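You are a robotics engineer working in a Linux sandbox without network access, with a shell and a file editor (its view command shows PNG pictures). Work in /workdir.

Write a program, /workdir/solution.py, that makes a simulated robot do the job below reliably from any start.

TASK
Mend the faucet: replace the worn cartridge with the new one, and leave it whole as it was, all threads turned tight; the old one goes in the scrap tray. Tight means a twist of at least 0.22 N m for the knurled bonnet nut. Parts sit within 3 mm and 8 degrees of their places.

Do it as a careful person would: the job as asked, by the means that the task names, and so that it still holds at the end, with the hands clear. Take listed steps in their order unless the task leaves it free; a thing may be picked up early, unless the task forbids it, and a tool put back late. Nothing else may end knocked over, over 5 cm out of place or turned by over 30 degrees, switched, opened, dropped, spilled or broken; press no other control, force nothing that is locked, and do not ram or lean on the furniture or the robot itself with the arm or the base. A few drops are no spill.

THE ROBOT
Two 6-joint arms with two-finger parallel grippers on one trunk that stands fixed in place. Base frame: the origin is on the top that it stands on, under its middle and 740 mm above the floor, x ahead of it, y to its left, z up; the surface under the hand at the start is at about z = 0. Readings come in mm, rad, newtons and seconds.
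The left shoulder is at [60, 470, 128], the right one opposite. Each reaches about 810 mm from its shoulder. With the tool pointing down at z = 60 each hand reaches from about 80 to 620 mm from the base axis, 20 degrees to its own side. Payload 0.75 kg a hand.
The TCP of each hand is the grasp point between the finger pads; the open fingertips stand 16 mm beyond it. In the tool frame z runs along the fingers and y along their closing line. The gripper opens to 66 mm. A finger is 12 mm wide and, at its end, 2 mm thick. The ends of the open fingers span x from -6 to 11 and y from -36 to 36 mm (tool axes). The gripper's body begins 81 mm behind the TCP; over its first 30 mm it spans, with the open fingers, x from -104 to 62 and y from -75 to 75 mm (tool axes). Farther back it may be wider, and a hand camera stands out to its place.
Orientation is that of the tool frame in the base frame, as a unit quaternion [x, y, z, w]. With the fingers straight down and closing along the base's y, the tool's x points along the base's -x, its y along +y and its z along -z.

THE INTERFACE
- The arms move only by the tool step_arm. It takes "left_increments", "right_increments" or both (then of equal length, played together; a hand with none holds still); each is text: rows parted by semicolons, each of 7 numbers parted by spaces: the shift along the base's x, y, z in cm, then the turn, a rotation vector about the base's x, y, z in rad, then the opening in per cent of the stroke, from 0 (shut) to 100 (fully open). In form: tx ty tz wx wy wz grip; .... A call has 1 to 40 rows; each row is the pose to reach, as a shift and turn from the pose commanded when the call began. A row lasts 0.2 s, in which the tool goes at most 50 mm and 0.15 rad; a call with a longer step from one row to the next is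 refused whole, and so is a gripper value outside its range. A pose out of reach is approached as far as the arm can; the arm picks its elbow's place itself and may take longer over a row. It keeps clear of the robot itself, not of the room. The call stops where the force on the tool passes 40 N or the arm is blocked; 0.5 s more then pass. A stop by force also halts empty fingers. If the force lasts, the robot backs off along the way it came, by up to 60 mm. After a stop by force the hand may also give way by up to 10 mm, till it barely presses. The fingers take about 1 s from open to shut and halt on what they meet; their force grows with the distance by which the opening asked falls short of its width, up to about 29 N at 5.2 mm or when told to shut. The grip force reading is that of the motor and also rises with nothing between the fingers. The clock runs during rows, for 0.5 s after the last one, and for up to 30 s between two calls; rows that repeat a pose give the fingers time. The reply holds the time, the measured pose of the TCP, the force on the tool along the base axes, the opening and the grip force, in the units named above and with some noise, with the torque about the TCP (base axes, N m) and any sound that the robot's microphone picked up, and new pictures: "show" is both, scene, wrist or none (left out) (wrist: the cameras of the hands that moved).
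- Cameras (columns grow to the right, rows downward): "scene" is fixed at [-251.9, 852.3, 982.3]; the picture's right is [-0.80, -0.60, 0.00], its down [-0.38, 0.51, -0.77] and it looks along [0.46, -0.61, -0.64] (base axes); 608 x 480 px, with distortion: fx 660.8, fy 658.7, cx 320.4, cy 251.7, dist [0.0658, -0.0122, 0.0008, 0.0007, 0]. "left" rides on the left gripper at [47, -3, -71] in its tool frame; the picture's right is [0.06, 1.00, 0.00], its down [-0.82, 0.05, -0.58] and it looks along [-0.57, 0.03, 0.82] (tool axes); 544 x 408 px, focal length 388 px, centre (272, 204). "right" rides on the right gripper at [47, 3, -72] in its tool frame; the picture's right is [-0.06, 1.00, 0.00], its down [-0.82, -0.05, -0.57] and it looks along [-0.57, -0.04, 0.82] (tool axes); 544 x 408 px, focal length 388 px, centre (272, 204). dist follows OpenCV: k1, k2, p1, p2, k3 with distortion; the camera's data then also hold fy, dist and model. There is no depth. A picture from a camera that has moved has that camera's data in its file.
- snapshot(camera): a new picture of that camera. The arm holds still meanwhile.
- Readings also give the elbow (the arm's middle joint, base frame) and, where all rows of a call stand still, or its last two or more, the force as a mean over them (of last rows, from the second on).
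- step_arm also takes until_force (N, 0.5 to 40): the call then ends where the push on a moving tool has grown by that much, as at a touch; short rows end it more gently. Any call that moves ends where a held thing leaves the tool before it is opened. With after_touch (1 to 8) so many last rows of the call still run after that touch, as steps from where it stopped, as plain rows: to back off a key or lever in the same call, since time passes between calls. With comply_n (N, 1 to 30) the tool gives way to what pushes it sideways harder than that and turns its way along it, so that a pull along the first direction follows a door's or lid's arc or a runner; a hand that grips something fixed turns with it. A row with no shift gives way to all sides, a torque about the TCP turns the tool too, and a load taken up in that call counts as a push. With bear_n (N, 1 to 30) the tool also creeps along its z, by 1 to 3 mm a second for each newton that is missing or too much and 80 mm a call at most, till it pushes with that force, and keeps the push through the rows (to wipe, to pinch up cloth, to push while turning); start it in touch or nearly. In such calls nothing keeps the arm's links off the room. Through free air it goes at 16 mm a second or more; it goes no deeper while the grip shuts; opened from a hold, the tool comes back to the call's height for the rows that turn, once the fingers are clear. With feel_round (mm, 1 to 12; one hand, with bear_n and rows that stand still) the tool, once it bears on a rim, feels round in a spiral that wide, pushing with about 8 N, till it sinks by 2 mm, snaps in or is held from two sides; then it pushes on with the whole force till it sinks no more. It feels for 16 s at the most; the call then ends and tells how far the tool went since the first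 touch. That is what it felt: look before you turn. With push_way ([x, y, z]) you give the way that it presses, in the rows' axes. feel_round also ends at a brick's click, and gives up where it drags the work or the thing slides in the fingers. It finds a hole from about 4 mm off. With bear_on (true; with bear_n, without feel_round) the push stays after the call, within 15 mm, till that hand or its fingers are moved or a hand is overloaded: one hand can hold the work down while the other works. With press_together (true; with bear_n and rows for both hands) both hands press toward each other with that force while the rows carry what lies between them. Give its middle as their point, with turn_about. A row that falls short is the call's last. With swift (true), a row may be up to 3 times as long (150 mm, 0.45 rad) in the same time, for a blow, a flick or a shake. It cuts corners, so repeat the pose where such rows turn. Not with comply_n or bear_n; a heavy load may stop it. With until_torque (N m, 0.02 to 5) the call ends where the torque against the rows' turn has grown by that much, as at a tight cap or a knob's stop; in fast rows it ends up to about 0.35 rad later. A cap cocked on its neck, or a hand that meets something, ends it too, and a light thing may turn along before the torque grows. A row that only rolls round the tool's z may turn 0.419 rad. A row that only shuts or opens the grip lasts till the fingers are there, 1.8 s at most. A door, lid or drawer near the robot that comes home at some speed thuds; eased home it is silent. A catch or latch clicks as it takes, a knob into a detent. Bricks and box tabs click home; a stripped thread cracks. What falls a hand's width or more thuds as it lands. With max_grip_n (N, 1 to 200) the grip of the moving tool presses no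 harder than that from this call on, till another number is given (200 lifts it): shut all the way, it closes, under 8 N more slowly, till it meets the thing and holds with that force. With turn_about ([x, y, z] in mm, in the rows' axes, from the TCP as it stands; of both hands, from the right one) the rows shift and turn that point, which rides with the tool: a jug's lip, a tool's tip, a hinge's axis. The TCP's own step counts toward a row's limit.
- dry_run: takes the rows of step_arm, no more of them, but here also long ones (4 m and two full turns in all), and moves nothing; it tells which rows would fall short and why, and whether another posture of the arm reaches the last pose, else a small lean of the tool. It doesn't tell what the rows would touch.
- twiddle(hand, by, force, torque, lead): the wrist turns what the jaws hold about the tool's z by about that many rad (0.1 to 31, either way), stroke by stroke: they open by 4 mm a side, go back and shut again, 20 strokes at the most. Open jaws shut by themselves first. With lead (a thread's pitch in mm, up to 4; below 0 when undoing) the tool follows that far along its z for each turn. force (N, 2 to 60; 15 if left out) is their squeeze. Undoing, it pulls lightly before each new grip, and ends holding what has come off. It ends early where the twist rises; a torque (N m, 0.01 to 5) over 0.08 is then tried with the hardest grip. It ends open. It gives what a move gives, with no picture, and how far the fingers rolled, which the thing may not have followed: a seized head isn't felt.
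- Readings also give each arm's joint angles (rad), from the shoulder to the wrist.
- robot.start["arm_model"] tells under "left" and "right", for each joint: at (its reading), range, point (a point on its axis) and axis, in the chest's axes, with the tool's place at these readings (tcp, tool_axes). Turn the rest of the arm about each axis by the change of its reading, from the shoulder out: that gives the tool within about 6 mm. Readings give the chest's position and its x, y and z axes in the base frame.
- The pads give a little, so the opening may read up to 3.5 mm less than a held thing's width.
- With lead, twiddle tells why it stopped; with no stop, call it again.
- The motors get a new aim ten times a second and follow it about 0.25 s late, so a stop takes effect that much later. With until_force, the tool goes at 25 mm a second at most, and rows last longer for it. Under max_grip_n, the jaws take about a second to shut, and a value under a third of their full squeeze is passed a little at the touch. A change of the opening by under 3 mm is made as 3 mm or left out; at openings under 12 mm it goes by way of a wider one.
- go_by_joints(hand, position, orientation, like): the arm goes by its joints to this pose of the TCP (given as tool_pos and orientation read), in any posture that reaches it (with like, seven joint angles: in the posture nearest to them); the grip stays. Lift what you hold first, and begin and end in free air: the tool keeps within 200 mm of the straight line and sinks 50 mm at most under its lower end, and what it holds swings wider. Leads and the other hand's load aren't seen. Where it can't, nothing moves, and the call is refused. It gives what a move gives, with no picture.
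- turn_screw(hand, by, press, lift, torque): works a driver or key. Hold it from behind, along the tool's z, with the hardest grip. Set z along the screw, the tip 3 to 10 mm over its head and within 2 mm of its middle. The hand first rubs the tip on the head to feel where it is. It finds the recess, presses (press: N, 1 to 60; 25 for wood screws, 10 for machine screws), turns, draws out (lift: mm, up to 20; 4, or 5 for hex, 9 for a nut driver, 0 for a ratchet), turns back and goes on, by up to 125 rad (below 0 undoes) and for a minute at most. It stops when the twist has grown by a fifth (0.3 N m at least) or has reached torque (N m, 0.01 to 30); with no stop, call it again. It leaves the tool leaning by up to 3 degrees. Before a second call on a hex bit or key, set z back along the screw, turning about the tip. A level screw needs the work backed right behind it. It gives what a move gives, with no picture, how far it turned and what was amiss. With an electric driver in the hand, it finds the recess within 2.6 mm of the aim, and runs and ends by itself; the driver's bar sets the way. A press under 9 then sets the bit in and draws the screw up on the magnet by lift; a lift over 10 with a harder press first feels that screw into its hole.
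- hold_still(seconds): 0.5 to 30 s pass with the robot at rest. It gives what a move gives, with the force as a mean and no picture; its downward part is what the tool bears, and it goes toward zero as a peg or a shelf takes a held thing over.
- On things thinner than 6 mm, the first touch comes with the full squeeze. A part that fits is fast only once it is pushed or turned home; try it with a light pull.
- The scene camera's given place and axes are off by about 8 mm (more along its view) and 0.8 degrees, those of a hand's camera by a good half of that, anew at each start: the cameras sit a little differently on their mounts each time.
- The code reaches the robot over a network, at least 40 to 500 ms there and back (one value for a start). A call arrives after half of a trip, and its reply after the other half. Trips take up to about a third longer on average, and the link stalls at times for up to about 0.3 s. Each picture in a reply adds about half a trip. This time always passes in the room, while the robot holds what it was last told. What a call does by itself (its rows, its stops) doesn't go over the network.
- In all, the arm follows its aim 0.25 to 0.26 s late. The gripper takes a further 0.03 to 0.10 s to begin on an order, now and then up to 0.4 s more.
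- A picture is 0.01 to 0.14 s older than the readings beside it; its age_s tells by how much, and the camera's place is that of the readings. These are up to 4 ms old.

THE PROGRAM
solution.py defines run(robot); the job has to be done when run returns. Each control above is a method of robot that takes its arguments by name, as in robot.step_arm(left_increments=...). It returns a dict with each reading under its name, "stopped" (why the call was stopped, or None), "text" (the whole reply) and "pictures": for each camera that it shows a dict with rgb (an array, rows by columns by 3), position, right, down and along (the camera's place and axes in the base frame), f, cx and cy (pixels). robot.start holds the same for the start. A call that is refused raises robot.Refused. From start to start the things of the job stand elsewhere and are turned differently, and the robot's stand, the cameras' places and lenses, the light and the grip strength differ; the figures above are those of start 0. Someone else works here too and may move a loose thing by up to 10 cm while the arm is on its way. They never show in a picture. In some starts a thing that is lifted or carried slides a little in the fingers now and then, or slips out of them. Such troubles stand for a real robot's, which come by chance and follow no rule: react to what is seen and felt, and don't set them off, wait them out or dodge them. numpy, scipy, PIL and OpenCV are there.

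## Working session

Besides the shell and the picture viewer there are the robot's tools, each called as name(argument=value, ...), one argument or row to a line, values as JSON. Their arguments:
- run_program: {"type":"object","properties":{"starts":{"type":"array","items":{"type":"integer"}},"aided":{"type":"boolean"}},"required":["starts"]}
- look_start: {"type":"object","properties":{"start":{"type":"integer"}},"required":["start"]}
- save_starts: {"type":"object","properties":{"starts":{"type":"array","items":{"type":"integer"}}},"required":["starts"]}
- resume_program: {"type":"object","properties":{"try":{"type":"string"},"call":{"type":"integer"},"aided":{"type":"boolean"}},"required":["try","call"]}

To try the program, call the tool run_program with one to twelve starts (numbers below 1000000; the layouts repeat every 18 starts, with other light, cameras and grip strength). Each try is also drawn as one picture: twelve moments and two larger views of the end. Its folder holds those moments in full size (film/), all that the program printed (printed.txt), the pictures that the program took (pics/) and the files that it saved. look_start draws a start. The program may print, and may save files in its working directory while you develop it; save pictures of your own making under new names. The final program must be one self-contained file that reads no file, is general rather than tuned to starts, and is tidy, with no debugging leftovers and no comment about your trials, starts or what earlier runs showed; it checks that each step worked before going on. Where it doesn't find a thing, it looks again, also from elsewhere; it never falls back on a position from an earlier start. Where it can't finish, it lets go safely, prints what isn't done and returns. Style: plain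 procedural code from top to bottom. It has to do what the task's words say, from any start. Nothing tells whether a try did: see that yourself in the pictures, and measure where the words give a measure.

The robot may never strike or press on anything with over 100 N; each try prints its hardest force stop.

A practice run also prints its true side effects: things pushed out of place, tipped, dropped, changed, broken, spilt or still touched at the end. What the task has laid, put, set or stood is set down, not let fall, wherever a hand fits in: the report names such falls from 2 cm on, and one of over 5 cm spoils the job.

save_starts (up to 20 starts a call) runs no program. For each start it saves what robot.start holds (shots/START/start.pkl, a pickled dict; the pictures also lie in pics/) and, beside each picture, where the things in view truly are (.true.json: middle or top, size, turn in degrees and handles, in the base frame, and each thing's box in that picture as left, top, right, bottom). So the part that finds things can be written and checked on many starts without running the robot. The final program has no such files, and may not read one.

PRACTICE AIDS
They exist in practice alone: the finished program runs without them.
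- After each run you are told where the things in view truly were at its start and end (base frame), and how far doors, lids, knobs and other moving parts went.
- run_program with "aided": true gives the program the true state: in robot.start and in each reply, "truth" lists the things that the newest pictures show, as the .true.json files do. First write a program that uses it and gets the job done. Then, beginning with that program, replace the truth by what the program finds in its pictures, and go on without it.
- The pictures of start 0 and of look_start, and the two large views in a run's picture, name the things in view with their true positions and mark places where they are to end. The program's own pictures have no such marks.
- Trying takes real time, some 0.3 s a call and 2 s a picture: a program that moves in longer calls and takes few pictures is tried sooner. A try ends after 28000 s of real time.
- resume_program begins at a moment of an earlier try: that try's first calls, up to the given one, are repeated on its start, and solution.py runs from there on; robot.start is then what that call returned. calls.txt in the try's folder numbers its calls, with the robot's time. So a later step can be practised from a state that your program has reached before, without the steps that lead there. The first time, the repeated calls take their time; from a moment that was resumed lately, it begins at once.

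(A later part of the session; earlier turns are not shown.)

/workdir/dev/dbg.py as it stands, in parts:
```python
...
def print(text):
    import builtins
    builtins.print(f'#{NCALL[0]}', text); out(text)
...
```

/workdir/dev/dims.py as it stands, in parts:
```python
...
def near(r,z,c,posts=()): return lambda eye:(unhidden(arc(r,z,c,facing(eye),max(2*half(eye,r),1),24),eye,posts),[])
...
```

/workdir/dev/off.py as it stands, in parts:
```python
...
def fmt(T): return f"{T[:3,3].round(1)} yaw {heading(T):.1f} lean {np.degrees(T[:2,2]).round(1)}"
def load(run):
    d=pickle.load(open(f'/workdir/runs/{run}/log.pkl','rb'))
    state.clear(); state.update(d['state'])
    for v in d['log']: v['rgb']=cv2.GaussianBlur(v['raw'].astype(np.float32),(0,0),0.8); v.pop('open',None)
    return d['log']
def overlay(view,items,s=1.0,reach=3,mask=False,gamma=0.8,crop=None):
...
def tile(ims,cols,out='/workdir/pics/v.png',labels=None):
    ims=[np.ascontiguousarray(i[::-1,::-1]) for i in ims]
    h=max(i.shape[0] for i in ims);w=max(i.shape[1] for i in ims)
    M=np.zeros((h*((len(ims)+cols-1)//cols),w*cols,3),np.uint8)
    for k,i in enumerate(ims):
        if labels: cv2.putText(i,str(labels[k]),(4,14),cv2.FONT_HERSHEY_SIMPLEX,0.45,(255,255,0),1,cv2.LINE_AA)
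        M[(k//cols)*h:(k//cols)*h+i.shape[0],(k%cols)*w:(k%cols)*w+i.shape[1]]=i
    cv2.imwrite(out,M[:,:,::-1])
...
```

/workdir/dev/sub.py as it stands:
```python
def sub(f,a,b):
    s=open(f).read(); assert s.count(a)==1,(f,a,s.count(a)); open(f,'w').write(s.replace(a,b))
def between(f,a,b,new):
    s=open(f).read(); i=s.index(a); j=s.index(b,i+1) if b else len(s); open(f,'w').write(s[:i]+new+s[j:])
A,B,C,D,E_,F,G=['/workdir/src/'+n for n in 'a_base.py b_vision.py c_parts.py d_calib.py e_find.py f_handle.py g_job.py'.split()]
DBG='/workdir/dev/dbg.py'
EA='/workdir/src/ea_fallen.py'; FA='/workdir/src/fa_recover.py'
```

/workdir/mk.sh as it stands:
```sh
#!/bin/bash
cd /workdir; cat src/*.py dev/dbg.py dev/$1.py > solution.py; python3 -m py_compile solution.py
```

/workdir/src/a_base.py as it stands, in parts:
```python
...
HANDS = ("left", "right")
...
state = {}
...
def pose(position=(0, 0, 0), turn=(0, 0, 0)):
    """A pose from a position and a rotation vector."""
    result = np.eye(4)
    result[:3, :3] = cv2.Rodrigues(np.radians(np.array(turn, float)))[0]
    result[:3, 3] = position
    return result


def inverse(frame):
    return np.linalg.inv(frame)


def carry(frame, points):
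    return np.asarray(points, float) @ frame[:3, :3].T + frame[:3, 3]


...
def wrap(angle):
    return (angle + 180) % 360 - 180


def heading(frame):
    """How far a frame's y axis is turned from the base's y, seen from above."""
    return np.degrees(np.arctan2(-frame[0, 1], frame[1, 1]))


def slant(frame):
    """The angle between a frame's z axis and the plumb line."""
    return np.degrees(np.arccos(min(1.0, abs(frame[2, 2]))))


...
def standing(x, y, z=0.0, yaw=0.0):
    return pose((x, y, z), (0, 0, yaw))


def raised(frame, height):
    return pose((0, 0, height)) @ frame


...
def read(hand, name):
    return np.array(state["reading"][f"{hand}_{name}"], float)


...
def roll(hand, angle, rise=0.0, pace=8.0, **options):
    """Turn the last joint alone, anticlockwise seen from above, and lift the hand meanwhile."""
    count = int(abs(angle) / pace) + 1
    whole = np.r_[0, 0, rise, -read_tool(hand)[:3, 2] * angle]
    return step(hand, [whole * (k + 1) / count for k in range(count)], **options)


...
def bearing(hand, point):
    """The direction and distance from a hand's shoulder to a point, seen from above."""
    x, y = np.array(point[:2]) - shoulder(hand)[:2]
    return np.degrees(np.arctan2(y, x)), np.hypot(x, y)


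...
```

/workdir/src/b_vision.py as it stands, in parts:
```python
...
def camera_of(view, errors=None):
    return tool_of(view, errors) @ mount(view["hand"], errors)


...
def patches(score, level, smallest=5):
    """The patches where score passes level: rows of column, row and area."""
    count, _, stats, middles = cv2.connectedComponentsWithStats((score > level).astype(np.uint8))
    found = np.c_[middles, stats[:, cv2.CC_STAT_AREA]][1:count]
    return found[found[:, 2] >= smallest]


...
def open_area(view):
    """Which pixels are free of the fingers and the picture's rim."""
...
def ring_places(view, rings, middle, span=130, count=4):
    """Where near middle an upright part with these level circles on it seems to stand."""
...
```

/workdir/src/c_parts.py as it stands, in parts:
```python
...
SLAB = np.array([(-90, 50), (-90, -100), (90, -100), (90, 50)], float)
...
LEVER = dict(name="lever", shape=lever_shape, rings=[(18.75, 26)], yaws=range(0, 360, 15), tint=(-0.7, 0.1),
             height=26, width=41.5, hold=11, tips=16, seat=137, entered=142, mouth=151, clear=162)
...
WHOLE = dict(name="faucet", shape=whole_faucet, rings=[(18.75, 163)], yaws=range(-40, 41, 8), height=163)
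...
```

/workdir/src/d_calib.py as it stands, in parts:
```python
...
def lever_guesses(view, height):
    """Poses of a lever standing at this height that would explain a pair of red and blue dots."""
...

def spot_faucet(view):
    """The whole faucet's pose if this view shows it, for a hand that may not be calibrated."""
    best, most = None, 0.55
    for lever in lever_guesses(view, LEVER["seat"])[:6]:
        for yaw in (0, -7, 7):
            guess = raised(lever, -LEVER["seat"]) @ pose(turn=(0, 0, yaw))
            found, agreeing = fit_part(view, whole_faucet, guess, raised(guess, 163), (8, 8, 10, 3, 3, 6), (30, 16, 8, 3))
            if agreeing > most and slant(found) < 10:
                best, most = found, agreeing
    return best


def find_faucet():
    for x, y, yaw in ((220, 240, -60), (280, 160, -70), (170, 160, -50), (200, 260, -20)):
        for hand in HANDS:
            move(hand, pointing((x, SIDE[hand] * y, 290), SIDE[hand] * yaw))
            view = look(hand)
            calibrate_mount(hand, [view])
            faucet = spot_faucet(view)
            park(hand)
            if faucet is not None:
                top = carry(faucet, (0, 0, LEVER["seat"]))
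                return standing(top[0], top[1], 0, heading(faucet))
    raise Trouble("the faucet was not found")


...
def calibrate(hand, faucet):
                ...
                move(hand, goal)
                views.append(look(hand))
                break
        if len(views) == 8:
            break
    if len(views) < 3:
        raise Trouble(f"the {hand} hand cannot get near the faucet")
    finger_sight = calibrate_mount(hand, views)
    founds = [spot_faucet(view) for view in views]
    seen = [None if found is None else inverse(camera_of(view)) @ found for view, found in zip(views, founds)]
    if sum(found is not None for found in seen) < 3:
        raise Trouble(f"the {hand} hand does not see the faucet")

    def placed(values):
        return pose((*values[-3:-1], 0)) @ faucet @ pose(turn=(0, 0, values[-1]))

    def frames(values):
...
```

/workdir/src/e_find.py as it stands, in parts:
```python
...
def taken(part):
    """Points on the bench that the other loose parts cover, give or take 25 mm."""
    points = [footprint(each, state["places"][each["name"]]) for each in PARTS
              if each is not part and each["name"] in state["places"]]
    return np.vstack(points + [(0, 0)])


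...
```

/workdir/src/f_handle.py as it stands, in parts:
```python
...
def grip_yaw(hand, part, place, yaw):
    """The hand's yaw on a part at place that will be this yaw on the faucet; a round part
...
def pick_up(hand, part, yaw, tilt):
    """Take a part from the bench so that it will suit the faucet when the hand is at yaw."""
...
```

```bash
cd /workdir && cat > dev/e4.py <<'EOF'
exec(open('/workdir/dev/sub.py').read())
between(F,'def grip_yaw(','def pick_up(','''def grip_yaw(hand, part, place, yaw):
    """The hand's yaw on a part at place that will be this yaw on the faucet; a round part
    is taken from another side where the fingers would not keep clear of its neighbours."""
    faucet, outward = state[hand]["faucet"], bearing(hand, place[:2, 3])[0]
    matching = yaw + heading(place) - heading(faucet)
    if len(part["yaws"]) > 1:
        return matching
    slab = np.vstack([np.linspace(a, b, 8) for a, b in zip(SLAB, np.roll(SLAB, -1, 0))])
    others = np.vstack([taken(part), carry(faucet, np.c_[0.8 * slab, np.zeros(len(slab))])[:, :2]])
    yaws = [matching] * (abs(wrap(matching - outward)) < 45) + [outward + swing for swing in (0, 30, -30, 60, -60, 90)]
    ends = [carry(standing(*place[:2, 3], 0, each), [(0, -42, 0), (0, 42, 0)])[:, None, :2] for each in yaws]
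    return yaws[np.argmax([min(np.linalg.norm(end - others, axis=2).min(), 38) for end in ends])]


''')
EOF
python3 dev/e4.py; sed -i 's/yaws = \[matching\] \* (abs(wrap(matching - outward)) < 45)/yaws = [matching] * int(abs(wrap(matching - outward)) < 45)/' src/f_handle.py; ./mk.sh full
```

```text
(no output)
```

run_program(
  starts=[108,111,112,119,120,121,123,125],
  aided=true,
)

```text
start 108: the program ran to its end; ended at 1130 s after 770 calls; force stops 1, the hardest at 42 N; side effects: none; picture: runs/045_start108/film.png
truly, at the start (base frame, mm): faucet middle [343.0, 8.0, 59.0], turned -115.0 degrees; new cartridge middle [334.0, 314.0, 37.0], turned 119.0 degrees; chrome dome cap middle [375.0, -7.0, 121.0], turned -115.0 degrees; chrome lever handle middle [341.0, 9.0, 150.0], turned -115.0 degrees; scrap tray top [330.0, -279.0, 4.0], turned -69.0 degrees; scrap tray middle [330.0, -279.0, 15.0], turned -69.0 degrees; white parts tray middle [327.0, 364.0, 8.0], turned -83.0 degrees; faucet leaflet middle [614.0, 259.0, 133.0], turned -91.0 degrees
truly, at the end (base frame, mm): faucet middle [344.0, 5.0, 59.0], turned -117.0 degrees; new cartridge middle [375.0, -11.0, 118.0], turned -115.0 degrees; chrome lever handle middle [341.0, 5.0, 150.0], turned -116.0 degrees; worn cartridge middle [327.0, -277.0, 37.0], turned -136.0 degrees; scrap tray top [330.0, -279.0, 4.0], turned -69.0 degrees; white parts tray middle [327.0, 364.0, 8.0], turned -83.0 degrees; scrap tray middle [330.0, -279.0, 15.0], turned -69.0 degrees; orange crew t-shirt middle [557.0, -368.0, 44.0], its own corners (two of the hem, then the upper outer ends) [[463.0, -375.0, 3.0], [567.0, -349.0, 2.0], [476.0, -496.0, 12.0], [488.0, -308.0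, 1.0]], the middle of its top edge [667.0, -399.0, 5.0], 12% lying open; faucet leaflet middle [614.0, 259.0, 133.0], turned -91.0 degrees
#362 Setback: the left hand was stopped (stopped in row 3 (left hand): the force on the tool passed its limit at 42 N (the readings are from after the stop); the commanded pose is now the measured one).
#770 undone -7 snapped True

start 111: the program ran to its end; ended at 75 s after 38 calls; force stops 0; side effects: none; picture: runs/045_start111/film.png
truly, at the start (base frame, mm): faucet middle [354.0, 109.0, 59.0], turned -134.0 degrees; new cartridge middle [329.0, 391.0, 37.0], turned 127.0 degrees; chrome dome cap middle [380.0, 84.0, 121.0], turned -134.0 degrees; chrome lever handle middle [352.0, 110.0, 150.0], turned -134.0 degrees; scrap tray top [330.0, -226.0, 4.0], turned -60.0 degrees; white parts tray middle [292.0, 393.0, 8.0], turned -106.0 degrees; scrap tray middle [330.0, -226.0, 15.0], turned -60.0 degrees; faucet leaflet middle [599.0, 319.0, 133.0], turned -90.0 degrees
truly, at the end (base frame, mm): faucet middle [354.0, 109.0, 59.0], turned -134.0 degrees; new cartridge middle [329.0, 391.0, 37.0], turned 127.0 degrees; chrome dome cap middle [380.0, 84.0, 121.0], turned -134.0 degrees; chrome lever handle middle [352.0, 110.0, 150.0], turned -134.0 degrees; scrap tray top [330.0, -226.0, 4.0], turned -60.0 degrees; white parts tray middle [292.0, 393.0, 8.0], turned -106.0 degrees; scrap tray middle [330.0, -226.0, 15.0], turned -60.0 degrees; orange crew t-shirt middle [557.0, -368.0, 44.0], its own corners (two of the hem, then the upper outer ends) [[463.0, -375.0, 3.0], [567.0, -349.0, 2.0], [476.0, -496.0, 12.0], [488.0, -308.0, 1.0]], the middle of its top edge [667.0, -399.0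, 5.0], 12% lying open; faucet leaflet middle [599.0, 319.0, 133.0], turned -90.0 degrees
#34 Stopped: the right hand does not see the faucet. Not done: take off the lever, take off the dome cap, unscrew the bonnet nut, scrap the worn cartridge, fit the new cartridge, screw the bonnet nut tight, press on the dome cap, press on the lever.
#38 undone 0 snapped False

start 112: the program ran to its end; ended at 1004 s after 586 calls; force stops 0; side effects: none; picture: runs/045_start112/film.png
truly, at the start (base frame, mm): faucet middle [277.0, 62.0, 59.0], turned -56.0 degrees; new cartridge middle [330.0, 356.0, 37.0], turned -140.0 degrees; chrome dome cap middle [306.0, 81.0, 121.0], turned -56.0 degrees; chrome lever handle middle [274.0, 60.0, 150.0], turned -56.0 degrees; scrap tray top [332.0, -322.0, 4.0], turned -101.0 degrees; white parts tray middle [311.0, 322.0, 8.0], turned -114.0 degrees; faucet leaflet middle [593.0, 187.0, 133.0], turned -98.0 degrees; scrap tray middle [332.0, -322.0, 15.0], turned -101.0 degrees
truly, at the end (base frame, mm): faucet middle [274.0, 58.0, 59.0], turned -60.0 degrees; chrome dome cap middle [304.0, 76.0, 121.0], turned -62.0 degrees; chrome lever handle middle [272.0, 56.0, 150.0], turned -58.0 degrees; worn cartridge middle [333.0, -318.0, 37.0], turned -93.0 degrees; scrap tray top [332.0, -322.0, 4.0], turned -101.0 degrees; white parts tray middle [311.0, 322.0, 8.0], turned -114.0 degrees; scrap tray middle [332.0, -322.0, 15.0], turned -101.0 degrees; orange crew t-shirt middle [557.0, -418.0, 44.0], its own corners (two of the hem, then the upper outer ends) [[463.0, -425.0, 3.0], [567.0, -399.0, 2.0], [476.0, -546.0, 12.0], [488.0, -358.0, 1.0]], the middle of its top edge [667.0, -449.0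, 5.0], 12% lying open
#493 Setback: the lever has been moved.
#586 undone 4 snapped True

start 119: the program ran to its end; ended at 877 s after 556 calls; force stops 0; side effects: none; picture: runs/045_start119/film.png
truly, at the start (base frame, mm): faucet middle [250.0, 95.0, 59.0], turned -85.0 degrees; new cartridge middle [253.0, 263.0, 37.0], turned 162.0 degrees; chrome dome cap middle [285.0, 98.0, 121.0], turned -85.0 degrees; chrome lever handle middle [247.0, 95.0, 150.0], turned -85.0 degrees; scrap tray top [219.0, -240.0, 4.0], turned -110.0 degrees; faucet leaflet middle [482.0, 181.0, 133.0], turned -92.0 degrees; white parts tray middle [257.0, 298.0, 8.0], turned -80.0 degrees; scrap tray middle [219.0, -240.0, 15.0], turned -110.0 degrees
truly, at the end (base frame, mm): faucet middle [250.0, 92.0, 59.0], turned -86.0 degrees; chrome dome cap middle [285.0, 94.0, 121.0], turned -81.0 degrees; chrome lever handle middle [247.0, 92.0, 150.0], turned -86.0 degrees; worn cartridge middle [220.0, -237.0, 37.0], turned -51.0 degrees; scrap tray top [219.0, -240.0, 4.0], turned -110.0 degrees; orange crew t-shirt middle [457.0, -418.0, 44.0], its own corners (two of the hem, then the upper outer ends) [[363.0, -425.0, 3.0], [467.0, -399.0, 2.0], [376.0, -546.0, 12.0], [388.0, -358.0, 1.0]], the middle of its top edge [567.0, -449.0, 5.0], 12% lying open; white parts tray middle [257.0, 298.0, 8.0], turned -80.0 degrees; scrap tray middle [219.0, -240.0, 15.0], turned -110.0 degrees; faucet leaflet middle [482.0, 181.0, 133.0], turned -92.0 degrees
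#556 undone -4 snapped True

start 120: the program ran to its end; ended at 953 s after 542 calls; force stops 0; side effects: none; picture: runs/045_start120/film.png
truly, at the start (base frame, mm): faucet middle [207.0, 32.0, 59.0], turned -113.0 degrees; new cartridge middle [288.0, 355.0, 37.0], turned 48.0 degrees; chrome dome cap middle [239.0, 18.0, 121.0], turned -113.0 degrees; chrome lever handle middle [205.0, 33.0, 150.0], turned -113.0 degrees; scrap tray top [234.0, -245.0, 4.0], turned -85.0 degrees; faucet leaflet middle [509.0, 223.0, 133.0], turned -85.0 degrees; white parts tray middle [257.0, 336.0, 8.0], turned -58.0 degrees; scrap tray middle [234.0, -245.0, 15.0], turned -85.0 degrees
truly, at the end (base frame, mm): faucet middle [208.0, 30.0, 59.0], turned -115.0 degrees; chrome dome cap middle [240.0, 15.0, 121.0], turned -115.0 degrees; chrome lever handle middle [206.0, 31.0, 150.0], turned -115.0 degrees; white parts tray middle [257.0, 336.0, 8.0], turned -58.0 degrees; orange crew t-shirt middle [507.0, -418.0, 44.0], its own corners (two of the hem, then the upper outer ends) [[413.0, -425.0, 3.0], [517.0, -399.0, 2.0], [426.0, -546.0, 12.0], [438.0, -358.0, 1.0]], the middle of its top edge [617.0, -449.0, 5.0], 12% lying open; scrap tray middle [234.0, -245.0, 15.0], turned -85.0 degrees; faucet leaflet middle [509.0, 223.0, 133.0], turned -85.0 degrees
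#542 undone -1 snapped True

start 121: the program ran to its end; ended at 815 s after 541 calls; force stops 0; side effects: none; picture: runs/045_start121/film.png
truly, at the start (base frame, mm): faucet middle [227.0, 40.0, 59.0], turned -82.0 degrees; new cartridge middle [305.0, 347.0, 37.0], turned -107.0 degrees; chrome dome cap middle [262.0, 45.0, 121.0], turned -82.0 degrees; chrome lever handle middle [224.0, 39.0, 150.0], turned -82.0 degrees; white parts tray middle [334.0, 346.0, 8.0], turned -86.0 degrees; faucet leaflet middle [558.0, 208.0, 133.0], turned -83.0 degrees; scrap tray middle [291.0, -314.0, 15.0], turned -61.0 degrees
truly, at the end (base frame, mm): faucet middle [227.0, 39.0, 59.0], turned -82.0 degrees; chrome dome cap middle [262.0, 44.0, 121.0], turned -80.0 degrees; chrome lever handle middle [224.0, 40.0, 150.0], turned -83.0 degrees; worn cartridge middle [291.0, -313.0, 37.0], turned -114.0 degrees; scrap tray top [291.0, -314.0, 4.0], turned -61.0 degrees; scrap tray middle [291.0, -314.0, 15.0], turned -61.0 degrees; white parts tray middle [334.0, 346.0, 8.0], turned -86.0 degrees; orange crew t-shirt middle [557.0, -418.0, 44.0], its own corners (two of the hem, then the upper outer ends) [[463.0, -425.0, 3.0], [567.0, -399.0, 2.0], [476.0, -546.0, 12.0], [488.0, -358.0, 1.0]], the middle of its top edge [667.0, -449.0, 5.0], 12% lying open; faucet leaflet middle [558.0, 208.0, 133.0], turned -83.0 degrees
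#541 undone 3 snapped True

start 123: the program ran to its end; ended at 847 s after 578 calls; force stops 0; side effects: none; picture: runs/045_start123/film.png
truly, at the start (base frame, mm): faucet middle [268.0, -67.0, 59.0], turned -83.0 degrees; new cartridge middle [298.0, 273.0, 37.0], turned -77.0 degrees; chrome dome cap middle [303.0, -63.0, 121.0], turned -83.0 degrees; chrome lever handle middle [265.0, -67.0, 150.0], turned -83.0 degrees; scrap tray top [301.0, -315.0, 4.0], turned -66.0 degrees; faucet leaflet middle [524.0, 181.0, 133.0], turned -86.0 degrees; white parts tray middle [301.0, 241.0, 8.0], turned -86.0 degrees; scrap tray middle [301.0, -315.0, 15.0], turned -66.0 degrees; orange crew t-shirt middle [507.0, -468.0, 44.0], its own corners (two of the hem, then the upper outer ends) [[413.0, -475.0, 3.0], [517.0, -449.0, 2.0], [426.0, -596.0, 12.0], [438.0, -408.0, 1.0]], the middle of its top edge [617.0, -499.0, 5.0], 12% lying open
truly, at the end (base frame, mm): faucet middle [269.0, -71.0, 59.0], turned -86.0 degrees; new cartridge middle [303.0, -68.0, 118.0], turned -84.0 degrees; knurled bonnet nut middle [304.0, -68.0, 117.0], turned -156.0 degrees; chrome dome cap middle [304.0, -68.0, 121.0], turned -98.0 degrees; chrome lever handle middle [267.0, -73.0, 150.0], turned -83.0 degrees; worn cartridge middle [301.0, -314.0, 37.0], turned -110.0 degrees; scrap tray top [301.0, -315.0, 4.0], turned -66.0 degrees; scrap tray middle [301.0, -315.0, 15.0], turned -66.0 degrees; orange crew t-shirt middle [507.0, -468.0, 44.0], its own corners (two of the hem, then the upper outer ends) [[413.0, -475.0, 3.0], [517.0, -449.0, 2.0], [426.0, -596.0, 12.0], [438.0, -408.0, 1.0]], the middle of its top edge [617.0, -499.0, 5.0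], 12% lying open; white parts tray middle [301.0, 241.0, 8.0], turned -86.0 degrees; faucet leaflet middle [524.0, 181.0, 133.0], turned -86.0 degrees
#578 undone -11 snapped True

start 125: the program ran to its end; ended at 861 s after 591 calls; force stops 0; side effects: none; picture: runs/045_start125/film.png
truly, at the start (base frame, mm): faucet middle [232.0, -51.0, 59.0], turned -117.0 degrees; new cartridge middle [351.0, 346.0, 37.0], turned 45.0 degrees; chrome dome cap middle [264.0, -67.0, 121.0], turned -117.0 degrees; chrome lever handle middle [230.0, -50.0, 150.0], turned -117.0 degrees; scrap tray top [282.0, -309.0, 4.0], turned -62.0 degrees; scrap tray middle [282.0, -309.0, 15.0], turned -62.0 degrees; white parts tray middle [312.0, 304.0, 8.0], turned -91.0 degrees; faucet leaflet middle [599.0, 190.0, 133.0], turned -92.0 degrees; orange crew t-shirt middle [557.0, -418.0, 44.0], its own corners (two of the hem, then the upper outer ends) [[463.0, -425.0, 3.0], [567.0, -399.0, 2.0], [476.0, -546.0, 12.0], [488.0, -358.0, 1.0]], the middle of its top edge [667.0, -449.0, 5.0], 12% lying open
truly, at the end (base frame, mm): faucet middle [234.0, -54.0, 59.0], turned -119.0 degrees; new cartridge middle [263.0, -71.0, 118.0], turned -120.0 degrees; chrome dome cap middle [265.0, -71.0, 121.0], turned -120.0 degrees; chrome lever handle middle [232.0, -51.0, 150.0], turned -122.0 degrees; worn cartridge middle [281.0, -306.0, 37.0], turned -139.0 degrees; scrap tray top [282.0, -309.0, 4.0], turned -62.0 degrees; scrap tray middle [282.0, -309.0, 15.0], turned -62.0 degrees; white parts tray middle [312.0, 304.0, 8.0], turned -91.0 degrees; orange crew t-shirt middle [557.0, -418.0, 44.0], its own corners (two of the hem, then the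 upper outer ends) [[463.0, -425.0, 3.0], [567.0, -399.0, 2.0], [476.0, -546.0, 12.0], [488.0, -358.0, 1.0]], the middle of its top edge [667.0, -449.0, 5.0], 12% lying open
#591 undone -2 snapped True
```

```bash
cd /workdir; python3 dev/sumry.py 045
```

```text
045_start108 grip 0.65 up 0.74 Fmax 34 pull T-14 T-7 T-4 F-15 T-21 F-15 T-20 | in T12/6 F21/34 T3/2 F33/32 T11/9 F3/10 F3/13 F2/15 T18/10 T12/19 T6/2 T15/18 | run [-0.05, 0.07, 0.08, 0.12, -0.31] T 8 [0.45, 0.58, 0.55] | pop pop snap snap pop snap | homeTraceback (most recent call last):
  File "/workdir/dev/sumry.py", line 12, in <module>
    print(d.split('/')[-1],f'grip {min(g):.2f} up {min(fu):.2f} Fmax {max(F):.0f} pull',' '.join(a[0]+c for a,b,c in pu),'| in',' '.join(f'{a[0]}{b}/{c}' for a,b,c in fi),'| run',run[-5:],'T',len(T),T[-3:],'|',' '.join(heard), '| home' if any('press_home' in l for l in L) else '')
                                   ~~~^^^
ValueError: min() iterable argument is empty
```

```bash
cd /workdir && sed -i 's/min(g):/min(g or [0]):/; s/min(fu):/min(fu or [0]):/' dev/sumry.py; python3 dev/sumry.py 045 | tail -7; grep '^\*\*' runs/045_start108/trace.txt | awk '/== call .* fit_cartridge/{p=1} /== call .* screw_on/{p=0} p' | cut -c1-200; grep -E '^#(35[0-9]|36[0-3]) ' runs/045_start108/trace.txt | cut -c1-170; cat dev/t11.py; grep -E 'look|\*\*' runs/045_start111/trace.txt | cut -c1-150
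```

```text
045_start111 grip 0.00 up 0.00 Fmax 12 pull  | in  | run [] T 0 [] |  
045_start112 grip 0.67 up 0.18 Fmax 33 pull T-8 T-5 T-6 F-16 T-30 | in T5/3 F23/33 T10/8 F4/12 F2/12 F2/14 T7/2 T6/17 T8/2 T10/19 | run [-0.09, 0.16, 0.09, 0.14, -0.54] T 4 [0.49, 0.72, 0.72] | pop pop snap snap pop snap | home
045_start119 grip 0.68 up 0.80 Fmax 31 pull T-10 T-12 T-4 F-16 T-24 | in T6/2 F22/31 T8/10 F4/11 F2/11 F1/10 T11/4 T7/22 T27/12 T10/23 | run [-0.07, 0.12, 0.1, 0.13, -0.28] T 7 [0.36, 0.66, 0.64] | pop pop snap snap 
045_start120 grip 0.66 up 0.72 Fmax 31 pull T-8 T-13 T-5 F-18 T-22 | in T5/2 F26/30 T5/2 F5/10 F1/9 F2/13 T7/2 T10/21 T8/3 T13/22 | run [0.0, 0.1, 0.08, 0.09, -0.53] T 4 [0.47, 0.53, 0.55] | pop pop snap snap 
045_start121 grip 0.61 up 0.73 Fmax 32 pull T-8 T-10 T-4 F-15 T-21 | in T5/3 F22/32 T7/2 F5/10 F3/11 F1/10 T8/7 T4/16 T8/5 T9/17 | run [-0.04, 0.11, 0.09, 0.12, -0.32] T 10 [0.47, 0.66, 0.66] | pop pop snap snap 
045_start123 grip 0.64 up 0.75 Fmax 33 pull T-11 T-11 T-4 F-15 T-22 | in T2/2 F31/32 T1/27 F4/31 T6/1 F8/12 F2/11 F1/10 T10/4 T6/17 T11/3 T9/20 | run [-0.1, 0.11, 0.11, 0.09, -0.46] T 3 [0.19, 0.54, 0.58] | pop pop snap snap 
045_start125 grip 0.64 up 0.77 Fmax 33 pull T-11 T-8 T-6 F-14 T-20 | in T6/3 F34/32 T5/2 F6/11 F1/10 F1/13 T8/4 T8/22 T8/2 T9/18 | run [-0.08, 0.12, 0.1, 0.15, -0.37] T 6 [0.5, 0.57, 0.55] | pop pop snap snap pop snap | home
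** == call 268 fit_cartridge new cartridge
**   locate #274 EMPTY [369.9 -12.3   0.9] yaw -116.7 l moved [-1.6 -3.2  1.5] tilt 12 looks 1
**   locate #278 new cartridge [327.8 313.5   5.8] yaw 117.6 moved [0.9 0.  0.9] tilt 0 looks 1
**   locate #282 new cartridge [327.1 315.5   5.4] yaw 119.4 moved [-0.6  2.  -0.4] tilt 0 looks 1
**   locate #287 new cartridge [325.7 314.5   5.7] yaw 119.1 moved [-1.5 -0.9  0.2] tilt 12 looks 1
**   fit_upright #291 new cartridge 0.85 moved [ 0.1 -0.1  0.5]
**   check_grip #306 0.74 [  1.3  -0.1 -57. ] yaw -56.8 lean [2.7 0.2]
**   feel_in #330 True 12 steps Fz -0..6 side 12 u=[368.5 -10.  108.7]
**   feel_in #351 False 21 steps Fz 3..34 side 9 u=[372.2 -15.8 100.8]
**   check_grip #352 0.70 [  5.1  -0.4 -53.2] yaw -59.5 lean [-3.8  0.5]
**       #362 creep<feel_in<fit_cartridge<persist< stops so far: 1, the hardest at 42 N | stopped in row 3 (lef..e readings are from after the stop); the commanded pose is now the mea
** Setback: the left hand was stopped (stopped in row 3 (left hand): the force on the tool passed its limit at 42 N (the readings are from after the stop); the commanded pose is now the measured one).
**       #363 creep<pull<draw_out<take_away<clear_ stops so far: 1, the hardest at 42 N..
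**   pull #369 False 5 steps Fz -15..-7 side 10
**   hold_down #381  r t=562.5 p=[341.1 -59.7  54.2] yaw=-85.1 z=[18.1 26.3] F=[-5.7, -7.6, 23.2] T=[-0.11, 0.04, -0.04] w=0.0 stops so far: 1, the hardest at 42 N9 steps Fz 1..23 side 10
**   pull #387 True 6 steps Fz -20..-3 side 9
**   check_grip #403 0.85 [ 11.4  -0.1 -52.9] yaw -59.4 lean [-12.4   0.2]
**   plan_landing #403 [340. 380.   0.] up 0 tilt 1
**   check_grip #406 0.93 [ 11.6  -0.1 -53.2] yaw -59.7 lean [-12.3   0.1]
**   set_down #416 [340. 380.   0.] yaw 40.0 2 steps Fz 6..10 side 3
**   exact_place #434 [340. 380.  18.] score 0.27 [341. 379.  42.] up 0 low 9 | new cartridge [347.0, 377.0, 37.0] yaw 40.0 tilt 0 z [4.0, 70.0]
**   locate #439 EMPTY [369.9 -10.9   1. ] yaw -116.0 l moved [-0.   1.3  0.1] tilt 14 looks 1
**   locate #443 new cartridge [341.8 378.3   6.6] yaw 142.0 moved [ 0.6 -0.6 -2.1] tilt 0 looks 1
**   locate #447 new cartridge [340.5 380.    6.2] yaw 41.3 moved [-1.2  1.6 -0.5] tilt 14 looks 1
**   fit_upright #451 new cartridge 0.83 moved [0.2 0.3 0.5]
**   check_grip #463 0.80 [  0.2  -0.2 -54.4] yaw -62.2 lean [0.2 0.2]
**   feel_in #480 True 3 steps Fz 1..2 side 13 u=[370.4 -11.8 111. ]
**   feel_in #513 False 33 steps Fz 0..32 side 10 u=[373.6 -15.9  84.9]
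**   check_grip #514 0.65 [ -4.4   1.3 -56.6] yaw -57.0 lean [ 9.9 -1.2]
#350 creep<feel_in<fit_cartri l t=514.8 p=[368.1  -8.6 157.2] yaw=-59.7 z=[  9.5 -16. ] u=[372.2 -15.7 100.7] F=[-1.2, 3.5, 34.1] T=[0.65, 0.54, -0.01] w=21.6 
#351 creep<feel_in<fit_cartri l t=516.0 p=[368.   -8.7 157.2] yaw=-59.7 z=[  9.6 -16.1] u=[372.2 -15.8 100.8] F=[-3.3, 3.7, 33.5] T=[0.51, 0.49, 0.02] w=21.6 
#352 look<look<check_grip<fit l t=517.0 p=[368.   -8.7 157.2] yaw=-59.7 z=[  9.6 -16.1] u=[372.2 -15.8 100.8] F=[-3.8, 4.8, 33.4] T=[0.49, 0.48, 0.03] w=21.6 
#353 creep<feel_in<fit_cartri l t=524.9 p=[368.2  -9.  157.1] yaw=-57.8 z=[  8.9 -14. ] u=[373.  -17.2 104.6] F=[-3.6, 4.0, 21.5] T=[-0.3, -0.04, -0.26] w=21.6 
#354 creep<feel_in<fit_cartri l t=526.1 p=[368.1  -9.3 157.1] yaw=-55.9 z=[  8.2 -12. ] u=[372.1 -15.8 104.2] F=[-0.7, -0.5, 21.3] T=[-0.4, -0.02, -0.22] w=21.6 
#355 creep<feel_in<fit_cartri l t=527.3 p=[368.1  -9.5 156.9] yaw=-54.8 z=[  7.7 -10.7] u=[371.5 -14.9 103.8] F=[2.3, -3.6, 21.8] T=[-0.53, -0.09, -0.2] w=21.6 
#356 creep<feel_in<fit_cartri l t=528.4 p=[368.4  -9.4 156.5] yaw=-54.4 z=[ 7.  -9.4] u=[371.1 -13.5 103.3] F=[2.1, -2.0, 21.5] T=[-0.48, -0.2, -0.08] w=21.6 
#357 creep<feel_in<fit_cartri l t=529.6 p=[368.4  -9.4 156.4] yaw=-53.9 z=[ 6.7 -9. ] u=[370.8 -13.1 103.1] F=[1.1, -3.5, 22.5] T=[-0.57, -0.1, -0.19] w=21.6 
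#358 creep<feel_in<fit_cartri l t=530.8 p=[368.3  -9.5 156.4] yaw=-53.4 z=[ 6.5 -8.4] u=[370.5 -12.7 103. ] F=[2.4, -3.9, 23.2] T=[-0.63, -0.13, -0.13] w=21.6 
#359 creep<feel_in<fit_cartri l t=532.0 p=[368.4  -9.5 156.2] yaw=-53.3 z=[ 6.2 -8. ] u=[370.3 -12.4 102.9] F=[0.1, -1.5, 24.8] T=[-0.46, -0.24, -0.03] w=21.6 
#360 creep<feel_in<fit_cartri l t=533.1 p=[368.4  -9.6 156.2] yaw=-53.3 z=[ 6.1 -7.8] u=[370.1 -12.3 102.9] F=[0.0, 0.0, 25.8] T=[-0.47, -0.2, -0.05] w=21.6 
#361 creep<feel_in<fit_cartri l t=534.3 p=[368.5  -9.8 156.3] yaw=-53.3 z=[ 5.8 -7.5] u=[370.  -12.2 102.9] F=[-0.2, 0.2, 27.4] T=[-0.49, -0.16, -0.08] w=21.6 
#362 creep<feel_in<fit_cartri l t=535.4 p=[368.2  -9.8 156.8] yaw=-53.3 z=[ 6.  -7.4] u=[369.9 -12.1 103.4] F=[-0.7, 1.2, -1.6] T=[0.18, 0.11, -0.04] w=21.6 stops so far:
#363 creep<pull<draw_out<take l t=536.6 p=[368.1 -10.  156.9] yaw=-53.2 z=[ 5.9 -7.2] u=[369.6 -12.1 103.5] F=[-5.2, 8.0, -7.2] T=[-0.15, -0.1, 0.02] w=21.4 stops so far:
exec(open('/workdir/dev/off.py').read())
L=load(sys.argv[1]); idx=[int(a) for a in sys.argv[3:]] or range(len(L))
print(len(L))
tile([overlay(L[i],[],float(sys.argv[2])) for i in idx],int(1700/(544*float(sys.argv[2]))),labels=list(idx))
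#4 look<look<find_faucet<pr l t=9.5 p=[219.2 242.9 287.8] yaw=-59.3 z=[-0.3 -0.1] F=[-1.7, 2.8, -2.8] T=[0.05, 0.0, 0.08] w=66.0 
   look 0 faucet [354.0, 109.0, 59.0] yaw -134.0 tilt 0 z [0.0, 117.0]; new cartridge [329.0, 391.0, 37.0] yaw 127.0 tilt 0 z [4.0, 70.0]; chrome dome
#7 look<look<calibrate<prep l t=16.1 p=[330.8 149.5 283.9] yaw=-48.8 z=[-5.1  5.7] F=[-4.8, 5.8, -5.2] T=[0.01, -0.09, 0.06] w=66.0 
   look 1 faucet [354.0, 109.0, 59.0] yaw -134.0 tilt 0 z [0.0, 117.0]; new cartridge [329.0, 391.0, 37.0] yaw 127.0 tilt 0 z [4.0, 70.0]; chrome dome
#9 look<look<calibrate<prep l t=18.5 p=[335.9 141.9 221. ] yaw=-49.5 z=[-0.5  0.6] F=[5.6, -5.1, 1.6] T=[0.03, 0.08, 0.04] w=66.0 
   look 2 faucet [354.0, 109.0, 59.0] yaw -134.0 tilt 0 z [0.0, 117.0]; new cartridge [329.0, 391.0, 37.0] yaw 127.0 tilt 0 z [4.0, 70.0]; chrome dome
#11 look<look<calibrate<prep l t=22.8 p=[418.2 136.3 219.8] yaw=-139.9 z=[-2.2 -0.2] F=[-7.0, 5.2, -3.4] T=[-0.07, -0.05, 0.09] w=66.0 
   look 3 faucet [354.0, 109.0, 59.0] yaw -134.0 tilt 0 z [0.0, 117.0]; new cartridge [329.0, 391.0, 37.0] yaw 127.0 tilt 0 z [4.0, 70.0]; chrome dome
#13 look<look<calibrate<prep l t=26.0 p=[386.9 158.  210.7] yaw=-94.3 z=[-0.2  1.1] F=[6.2, -5.4, 2.1] T=[0.02, 0.1, -0.09] w=66.0 
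   look 4 faucet [354.0, 109.0, 59.0] yaw -134.0 tilt 0 z [0.0, 117.0]; new cartridge [329.0, 391.0, 37.0] yaw 127.0 tilt 0 z [4.0, 70.0]; chrome dome
#15 look<look<calibrate<prep l t=30.4 p=[315.4  99.6 223.3] yaw=-4.7 z=[0.5 2.6] F=[-2.9, 5.6, -2.7] T=[-0.07, -0.06, -0.03] w=66.0 
   look 5 faucet [354.0, 109.0, 59.0] yaw -134.0 tilt 0 z [0.0, 117.0]; new cartridge [329.0, 391.0, 37.0] yaw 127.0 tilt 0 z [4.0, 70.0]; chrome dome
#17 look<look<calibrate<prep l t=33.7 p=[337.9  54.2 217.5] yaw=40.6 z=[0.7 1. ] F=[-6.4, 8.3, -4.4] T=[-0.04, -0.06, -0.07] w=66.0 
   look 6 faucet [354.0, 109.0, 59.0] yaw -134.0 tilt 0 z [0.0, 117.0]; new cartridge [329.0, 391.0, 37.0] yaw 127.0 tilt 0 z [4.0, 70.0]; chrome dome
#19 look<look<calibrate<prep l t=38.6 p=[305.2 170.5 203.8] yaw=-49.5 z=[ 13.6 -18. ] F=[2.6, -4.8, 1.3] T=[0.06, 0.14, 0.08] w=66.0 
   look 7 faucet [354.0, 109.0, 59.0] yaw -134.0 tilt 0 z [0.0, 117.0]; new cartridge [329.0, 391.0, 37.0] yaw 127.0 tilt 0 z [4.0, 70.0]; chrome dome
#21 look<look<calibrate<prep l t=41.4 p=[351.5 215.3 227.1] yaw=-79.5 z=[  2.  -15.2] F=[-4.3, 2.3, -2.3] T=[0.02, -0.02, 0.06] w=66.0 
   look 8 faucet [354.0, 109.0, 59.0] yaw -134.0 tilt 0 z [0.0, 117.0]; new cartridge [329.0, 391.0, 37.0] yaw 127.0 tilt 0 z [4.0, 70.0]; chrome dome
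**   calibrate #21 left [375.5  71.8   0. ] yaw -134.7 lean [0. 0.] d=508 [-0.   0.2 -0.4  4.3 -0.9  2.6 -0.   4.1  1.4  1.8 -0.5  0.2 -0.4 -0.1]
#24 look<look<calibrate<prep r t=51.0 p=[324.1  10.5 197.1] yaw=59.4 z=[ 7.6 13.1] F=[-4.3, -7.9, -3.6] T=[0.11, 0.03, -0.05] w=66.0 
   look 9 faucet [354.0, 109.0, 59.0] yaw -134.0 tilt 0 z [0.0, 117.0]; new cartridge [329.0, 391.0, 37.0] yaw 127.0 tilt 0 z [4.0, 70.0]; chrome dome
#26 look<look<calibrate<prep r t=54.9 p=[325.7   9.6 197.1] yaw=59.6 z=[11.8 20.2] F=[4.4, 7.5, 1.1] T=[-0.08, 0.01, -0.05] w=66.0 
   look 10 faucet [354.0, 109.0, 59.0] yaw -134.0 tilt 0 z [0.0, 117.0]; new cartridge [329.0, 391.0, 37.0] yaw 127.0 tilt 0 z [4.0, 70.0]; chrome dom
#28 look<look<calibrate<prep r t=57.6 p=[369.9 -22.2 233.1] yaw=90.0 z=[-0.8 15.9] F=[-5.8, -8.0, -4.5] T=[0.0, -0.02, -0.09] w=66.0 
   look 11 faucet [354.0, 109.0, 59.0] yaw -134.0 tilt 0 z [0.0, 117.0]; new cartridge [329.0, 391.0, 37.0] yaw 127.0 tilt 0 z [4.0, 70.0]; chrome dom
#30 look<look<calibrate<prep r t=61.2 p=[278.   43.1 226.7] yaw=29.9 z=[14.   6.1] F=[0.3, 0.9, 1.6] T=[-0.07, 0.04, 0.04] w=66.0 
   look 12 faucet [354.0, 109.0, 59.0] yaw -134.0 tilt 0 z [0.0, 117.0]; new cartridge [329.0, 391.0, 37.0] yaw 127.0 tilt 0 z [4.0, 70.0]; chrome dom
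#32 look<look<calibrate<prep r t=64.5 p=[294.2 -33.9 200.6] yaw=59.6 z=[15.7 28. ] F=[2.5, 5.4, 1.6] T=[-0.06, 0.07, -0.08] w=66.0 
   look 13 faucet [354.0, 109.0, 59.0] yaw -134.0 tilt 0 z [0.0, 117.0]; new cartridge [329.0, 391.0, 37.0] yaw 127.0 tilt 0 z [4.0, 70.0]; chrome dom
#34 look<look<calibrate<prep r t=67.9 p=[295.4 -32.5 292.6] yaw=59.7 z=[5.6 9.9] F=[-2.6, -4.5, -2.3] T=[0.01, -0.01, -0.1] w=66.0 
   look 14 faucet [354.0, 109.0, 59.0] yaw -134.0 tilt 0 z [0.0, 117.0]; new cartridge [329.0, 391.0, 37.0] yaw 127.0 tilt 0 z [4.0, 70.0]; chrome dom
** Stopped: the right hand does not see the faucet. Not done: take off the lever, take off the dome cap, unscrew the bonnet nut, scrap the worn cartri
** undone 0 snapped False
```

```bash
cd /workdir && cat > dev/t50.py <<'EOF'
exec(open('/workdir/dev/off.py').read())
L=load('045_start111'); V=L[9:15]; ims=[]
for v in V:
    g=lever_guesses(v,LEVER['seat']); f=spot_faucet(v)
    reds, blues = [patches(colour(v["rgb"]) * open_area(v), 0.22) for colour in (redness, blueness)]
    print(len(g), None if f is None else fmt(f), len(reds), len(blues), [fmt(x)[:36] for x in g[:2]])
    ims.append(overlay(v,[] if f is None else [(whole_faucet,inverse(camera_of(v))@f)],0.9))
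tile(ims,3)
print(state['right']['errors'])
EOF
python3 dev/t50.py
```

```text
1 [370.   68.7  -6.6] yaw -130.4 lean [2.3 1.5] 4 1 ['[371.7  66.  137. ] yaw -130.8 lean ']
0 None 8 6 []
0 None 3 5 []
0 None 5 3 []
0 None 8 9 []
1 [359.2  67.1  -8.5] yaw -129.4 lean [2.6 1.8] 2 5 ['[362.8  66.6 137. ] yaw -130.2 lean ']
[ 0.    0.    0.    0.    0.    0.    0.    0.   -3.02  1.06 -0.61  0.33 -0.25 -0.24]
```

View /workdir/pics/v.png

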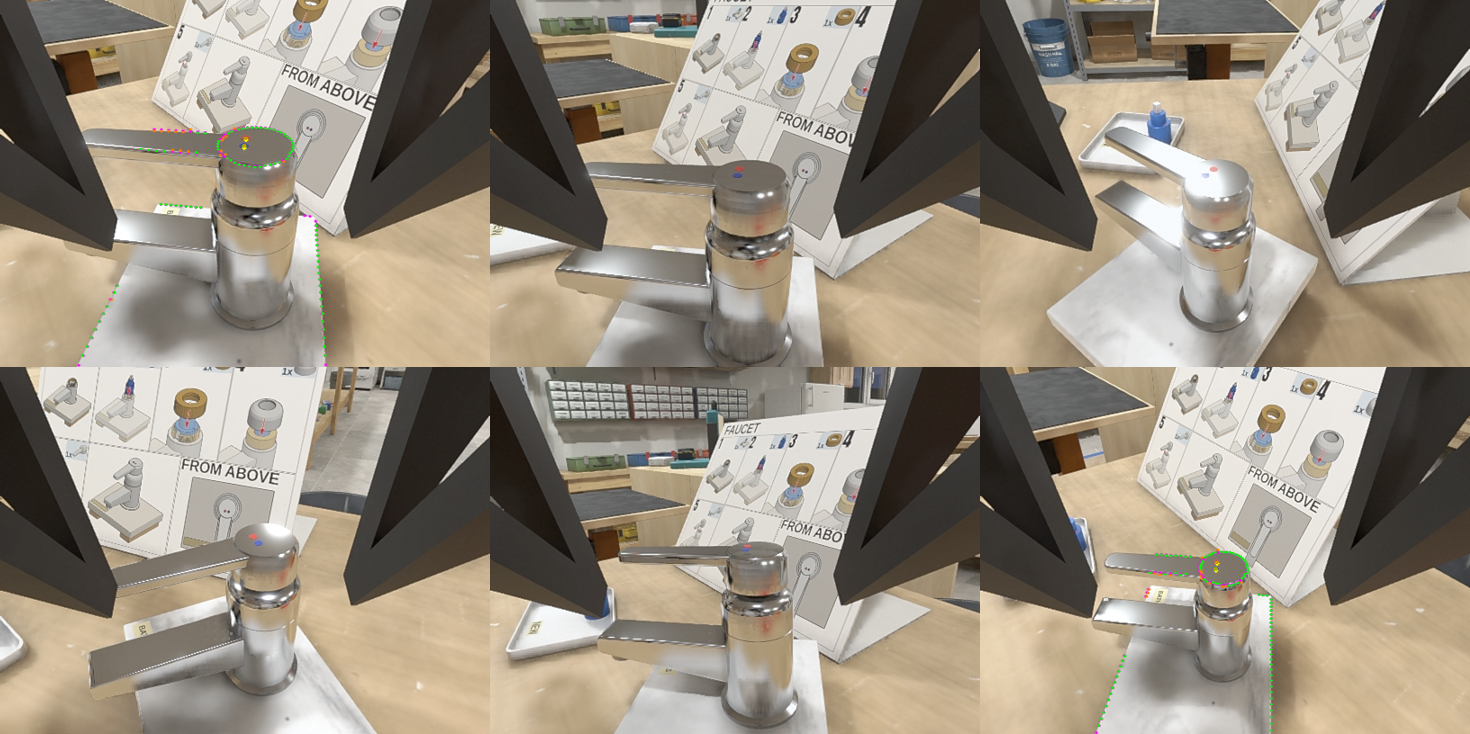

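```bash
cd /workdir && cat > dev/e5.py <<'EOF'
exec(open('/workdir/dev/sub.py').read())
between(D,'def spot_faucet(','def find_faucet(','''def spot_faucet(view, near, turns):
    """The whole faucet's pose if this view shows it, for a hand that may not be calibrated. It is sought
    by the lever's dots and then by the lever's round top, about a pose turned by each of the turns."""
    guesses = [raised(lever, -LEVER["seat"]) @ pose(turn=(0, 0, turn))
               for lever in lever_guesses(view, LEVER["seat"])[:6] for turn in (0, -7, 7)]
    guesses += [standing(*place, heading(near) + turn)
                for place in ring_places(view, WHOLE["rings"], near[:3, 3], 70 + 4 * len(turns)) for turn in turns]
    best, most = None, 0.58
    for guess in guesses:
        found, agreeing = fit_part(view, whole_faucet, guess, raised(guess, 163), (8, 8, 10, 3, 3, 6), (30, 16, 8, 3))
        if agreeing > most and slant(found) < 10:
            best, most = found, agreeing
        if most > 0.8:
            break
    return best


''')
sub(D,'faucet = spot_faucet(view)','faucet = spot_faucet(view, standing(290, 0), range(0, 360, 15))')
sub(D,'founds = [spot_faucet(view) for view in views]','founds = [spot_faucet(view, faucet, (0, -7, 7)) for view in views]')
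EOF
python3 dev/e5.py; cat > dev/t51.py <<'EOF'
exec(open('/workdir/dev/off.py').read()); import time,os
_fp=fit_part; best=[0]
def fit_part(*a):
    r=_fp(*a); best[0]=max(best[0],r[1]*(slant(r[0])<10)); return r
_lg=lever_guesses
runs=[os.path.basename(d) for d in sorted(glob.glob('/workdir/runs/04[45]_*'))]
for run in runs[int(sys.argv[1])::2]:
    L=load(run); txt=run+' '
    t=next(t for t in L[0]['truth'] if 'dome' in t['name']); near=standing(*t['centre'][:2],0,t['yaw'])
    for h in HANDS: state[h]['errors'][:8]=0
    t0=time.time()
    for v in L:
        first='find_faucet' in v['who']
        if 'calibrate' not in v['who'] and not first: continue
        res=[]
        for lg in (_lg,lambda *a:[]):
            lever_guesses=lg; best[0]=0
            f=spot_faucet(v,standing(290,0),range(0,360,15)) if first else spot_faucet(v,near,(0,-7,7))
            bad=f is not None and (np.linalg.norm(carry(f,(0,0,150))[:2]-near[:2,3])>40 or abs(wrap(heading(f)-heading(near)))>12)
            res.append(f'{best[0]*100:.0f}'+'!'*int(bad))
        txt+=('F' if first else '')+'/'.join(res)+' '
    print(txt,f'{time.time()-t0:.0f}s',flush=True)
EOF
(python3 dev/t51.py 0 > /tmp/a0.txt & python3 dev/t51.py 1 > /tmp/a1.txt; wait); cat /tmp/a0.txt /tmp/a1.txt
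```

```text
044_start1 F82/77 89/89 87/86 82/81 83/83 96/96 91/90 78/76 89/89 80/87 72/69 82/82 82/83 74/74 83/83 81/81 84/84  8s
044_start16 F94/92 96/96 91/91 90/90 83/82 80/80 86/87 90/90 79/79 81/78 78/78 72/72 82/83 74/74 85/85 80/80 83/83  8s
044_start7 F88/87 96/96 95/94 90/90 85/85 81/83 88/88 90/90 98/98 96/95 79/79 82/82 82/82 90/90 94/93 91/91 80/80  5s
045_start108 F81/80 92/92 92/92 86/87 91/91 87/87 88/88 90/90 96/97 95/94 89/86 95/95 93/93 75/72 84/84 94/95 88/89  5s
045_start112 F92/91 87/87 76/76 82/82 90/90 85/84 92/92 91/91 80/80 95/93 91/92 80/80 79/79 83/83 88/88 94/94 81/82  6s
045_start120 F86/85 92/95 86/86 86/86 78/78 89/89 93/92 87/87 83/83 91/91 87/87 80/80 93/93 83/83 75/75 92/92 81/82  6s
045_start123 F91/56 93/93 84/84 76/76 84/86 92/92 76/76 81/81 94/95 96/96 93/93 83/83 85/88 92/92 88/92 80/78 92/82  7s
044_start14 F89/89 95/95 97/97 88/88 94/95 88/88 80/80 89/89 84/84 92/92 84/84 73/73 75/75 80/80 85/85 72/71 78/78  8s
044_start2 F50/50 F76/75 92/92 92/92 82/82 83/84 79/78 85/87 85/86 56/56 81/81 75/75 80/80 77/77 82/82 93/94 91/91 78/78  17s
044_start9 F88/88 92/92 80/80 87/87 84/84 95/95 91/91 85/86 85/85 86/86 87/87 85/85 90/90 91/91 84/84 92/92 96/97  4s
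045_start111 F92/90 94/94 92/91 89/88 105/105 89/88 90/90 84/81 75/75 77/77 78/78 68/68 82/82 69/69 83/81  7s
045_start119 F94/94 93/92 86/86 85/85 88/88 93/93 93/94 82/53 94/94 90/90 72/72 81/81 80/80 80/80 88/88 85/83 92/93  5s
045_start121 F93/93 87/86 91/91 82/82 90/91 94/94 87/86 88/88 90/90 90/89 82/86 94/94 87/87 89/90 75/75 87/85 86/80  5s
045_start125 F75/75 93/93 93/93 87/87 85/85 85/84 90/89 89/88 89/89 90/90 87/87 75/75 82/82 91/91 91/91 86/85 86/86  9s
```

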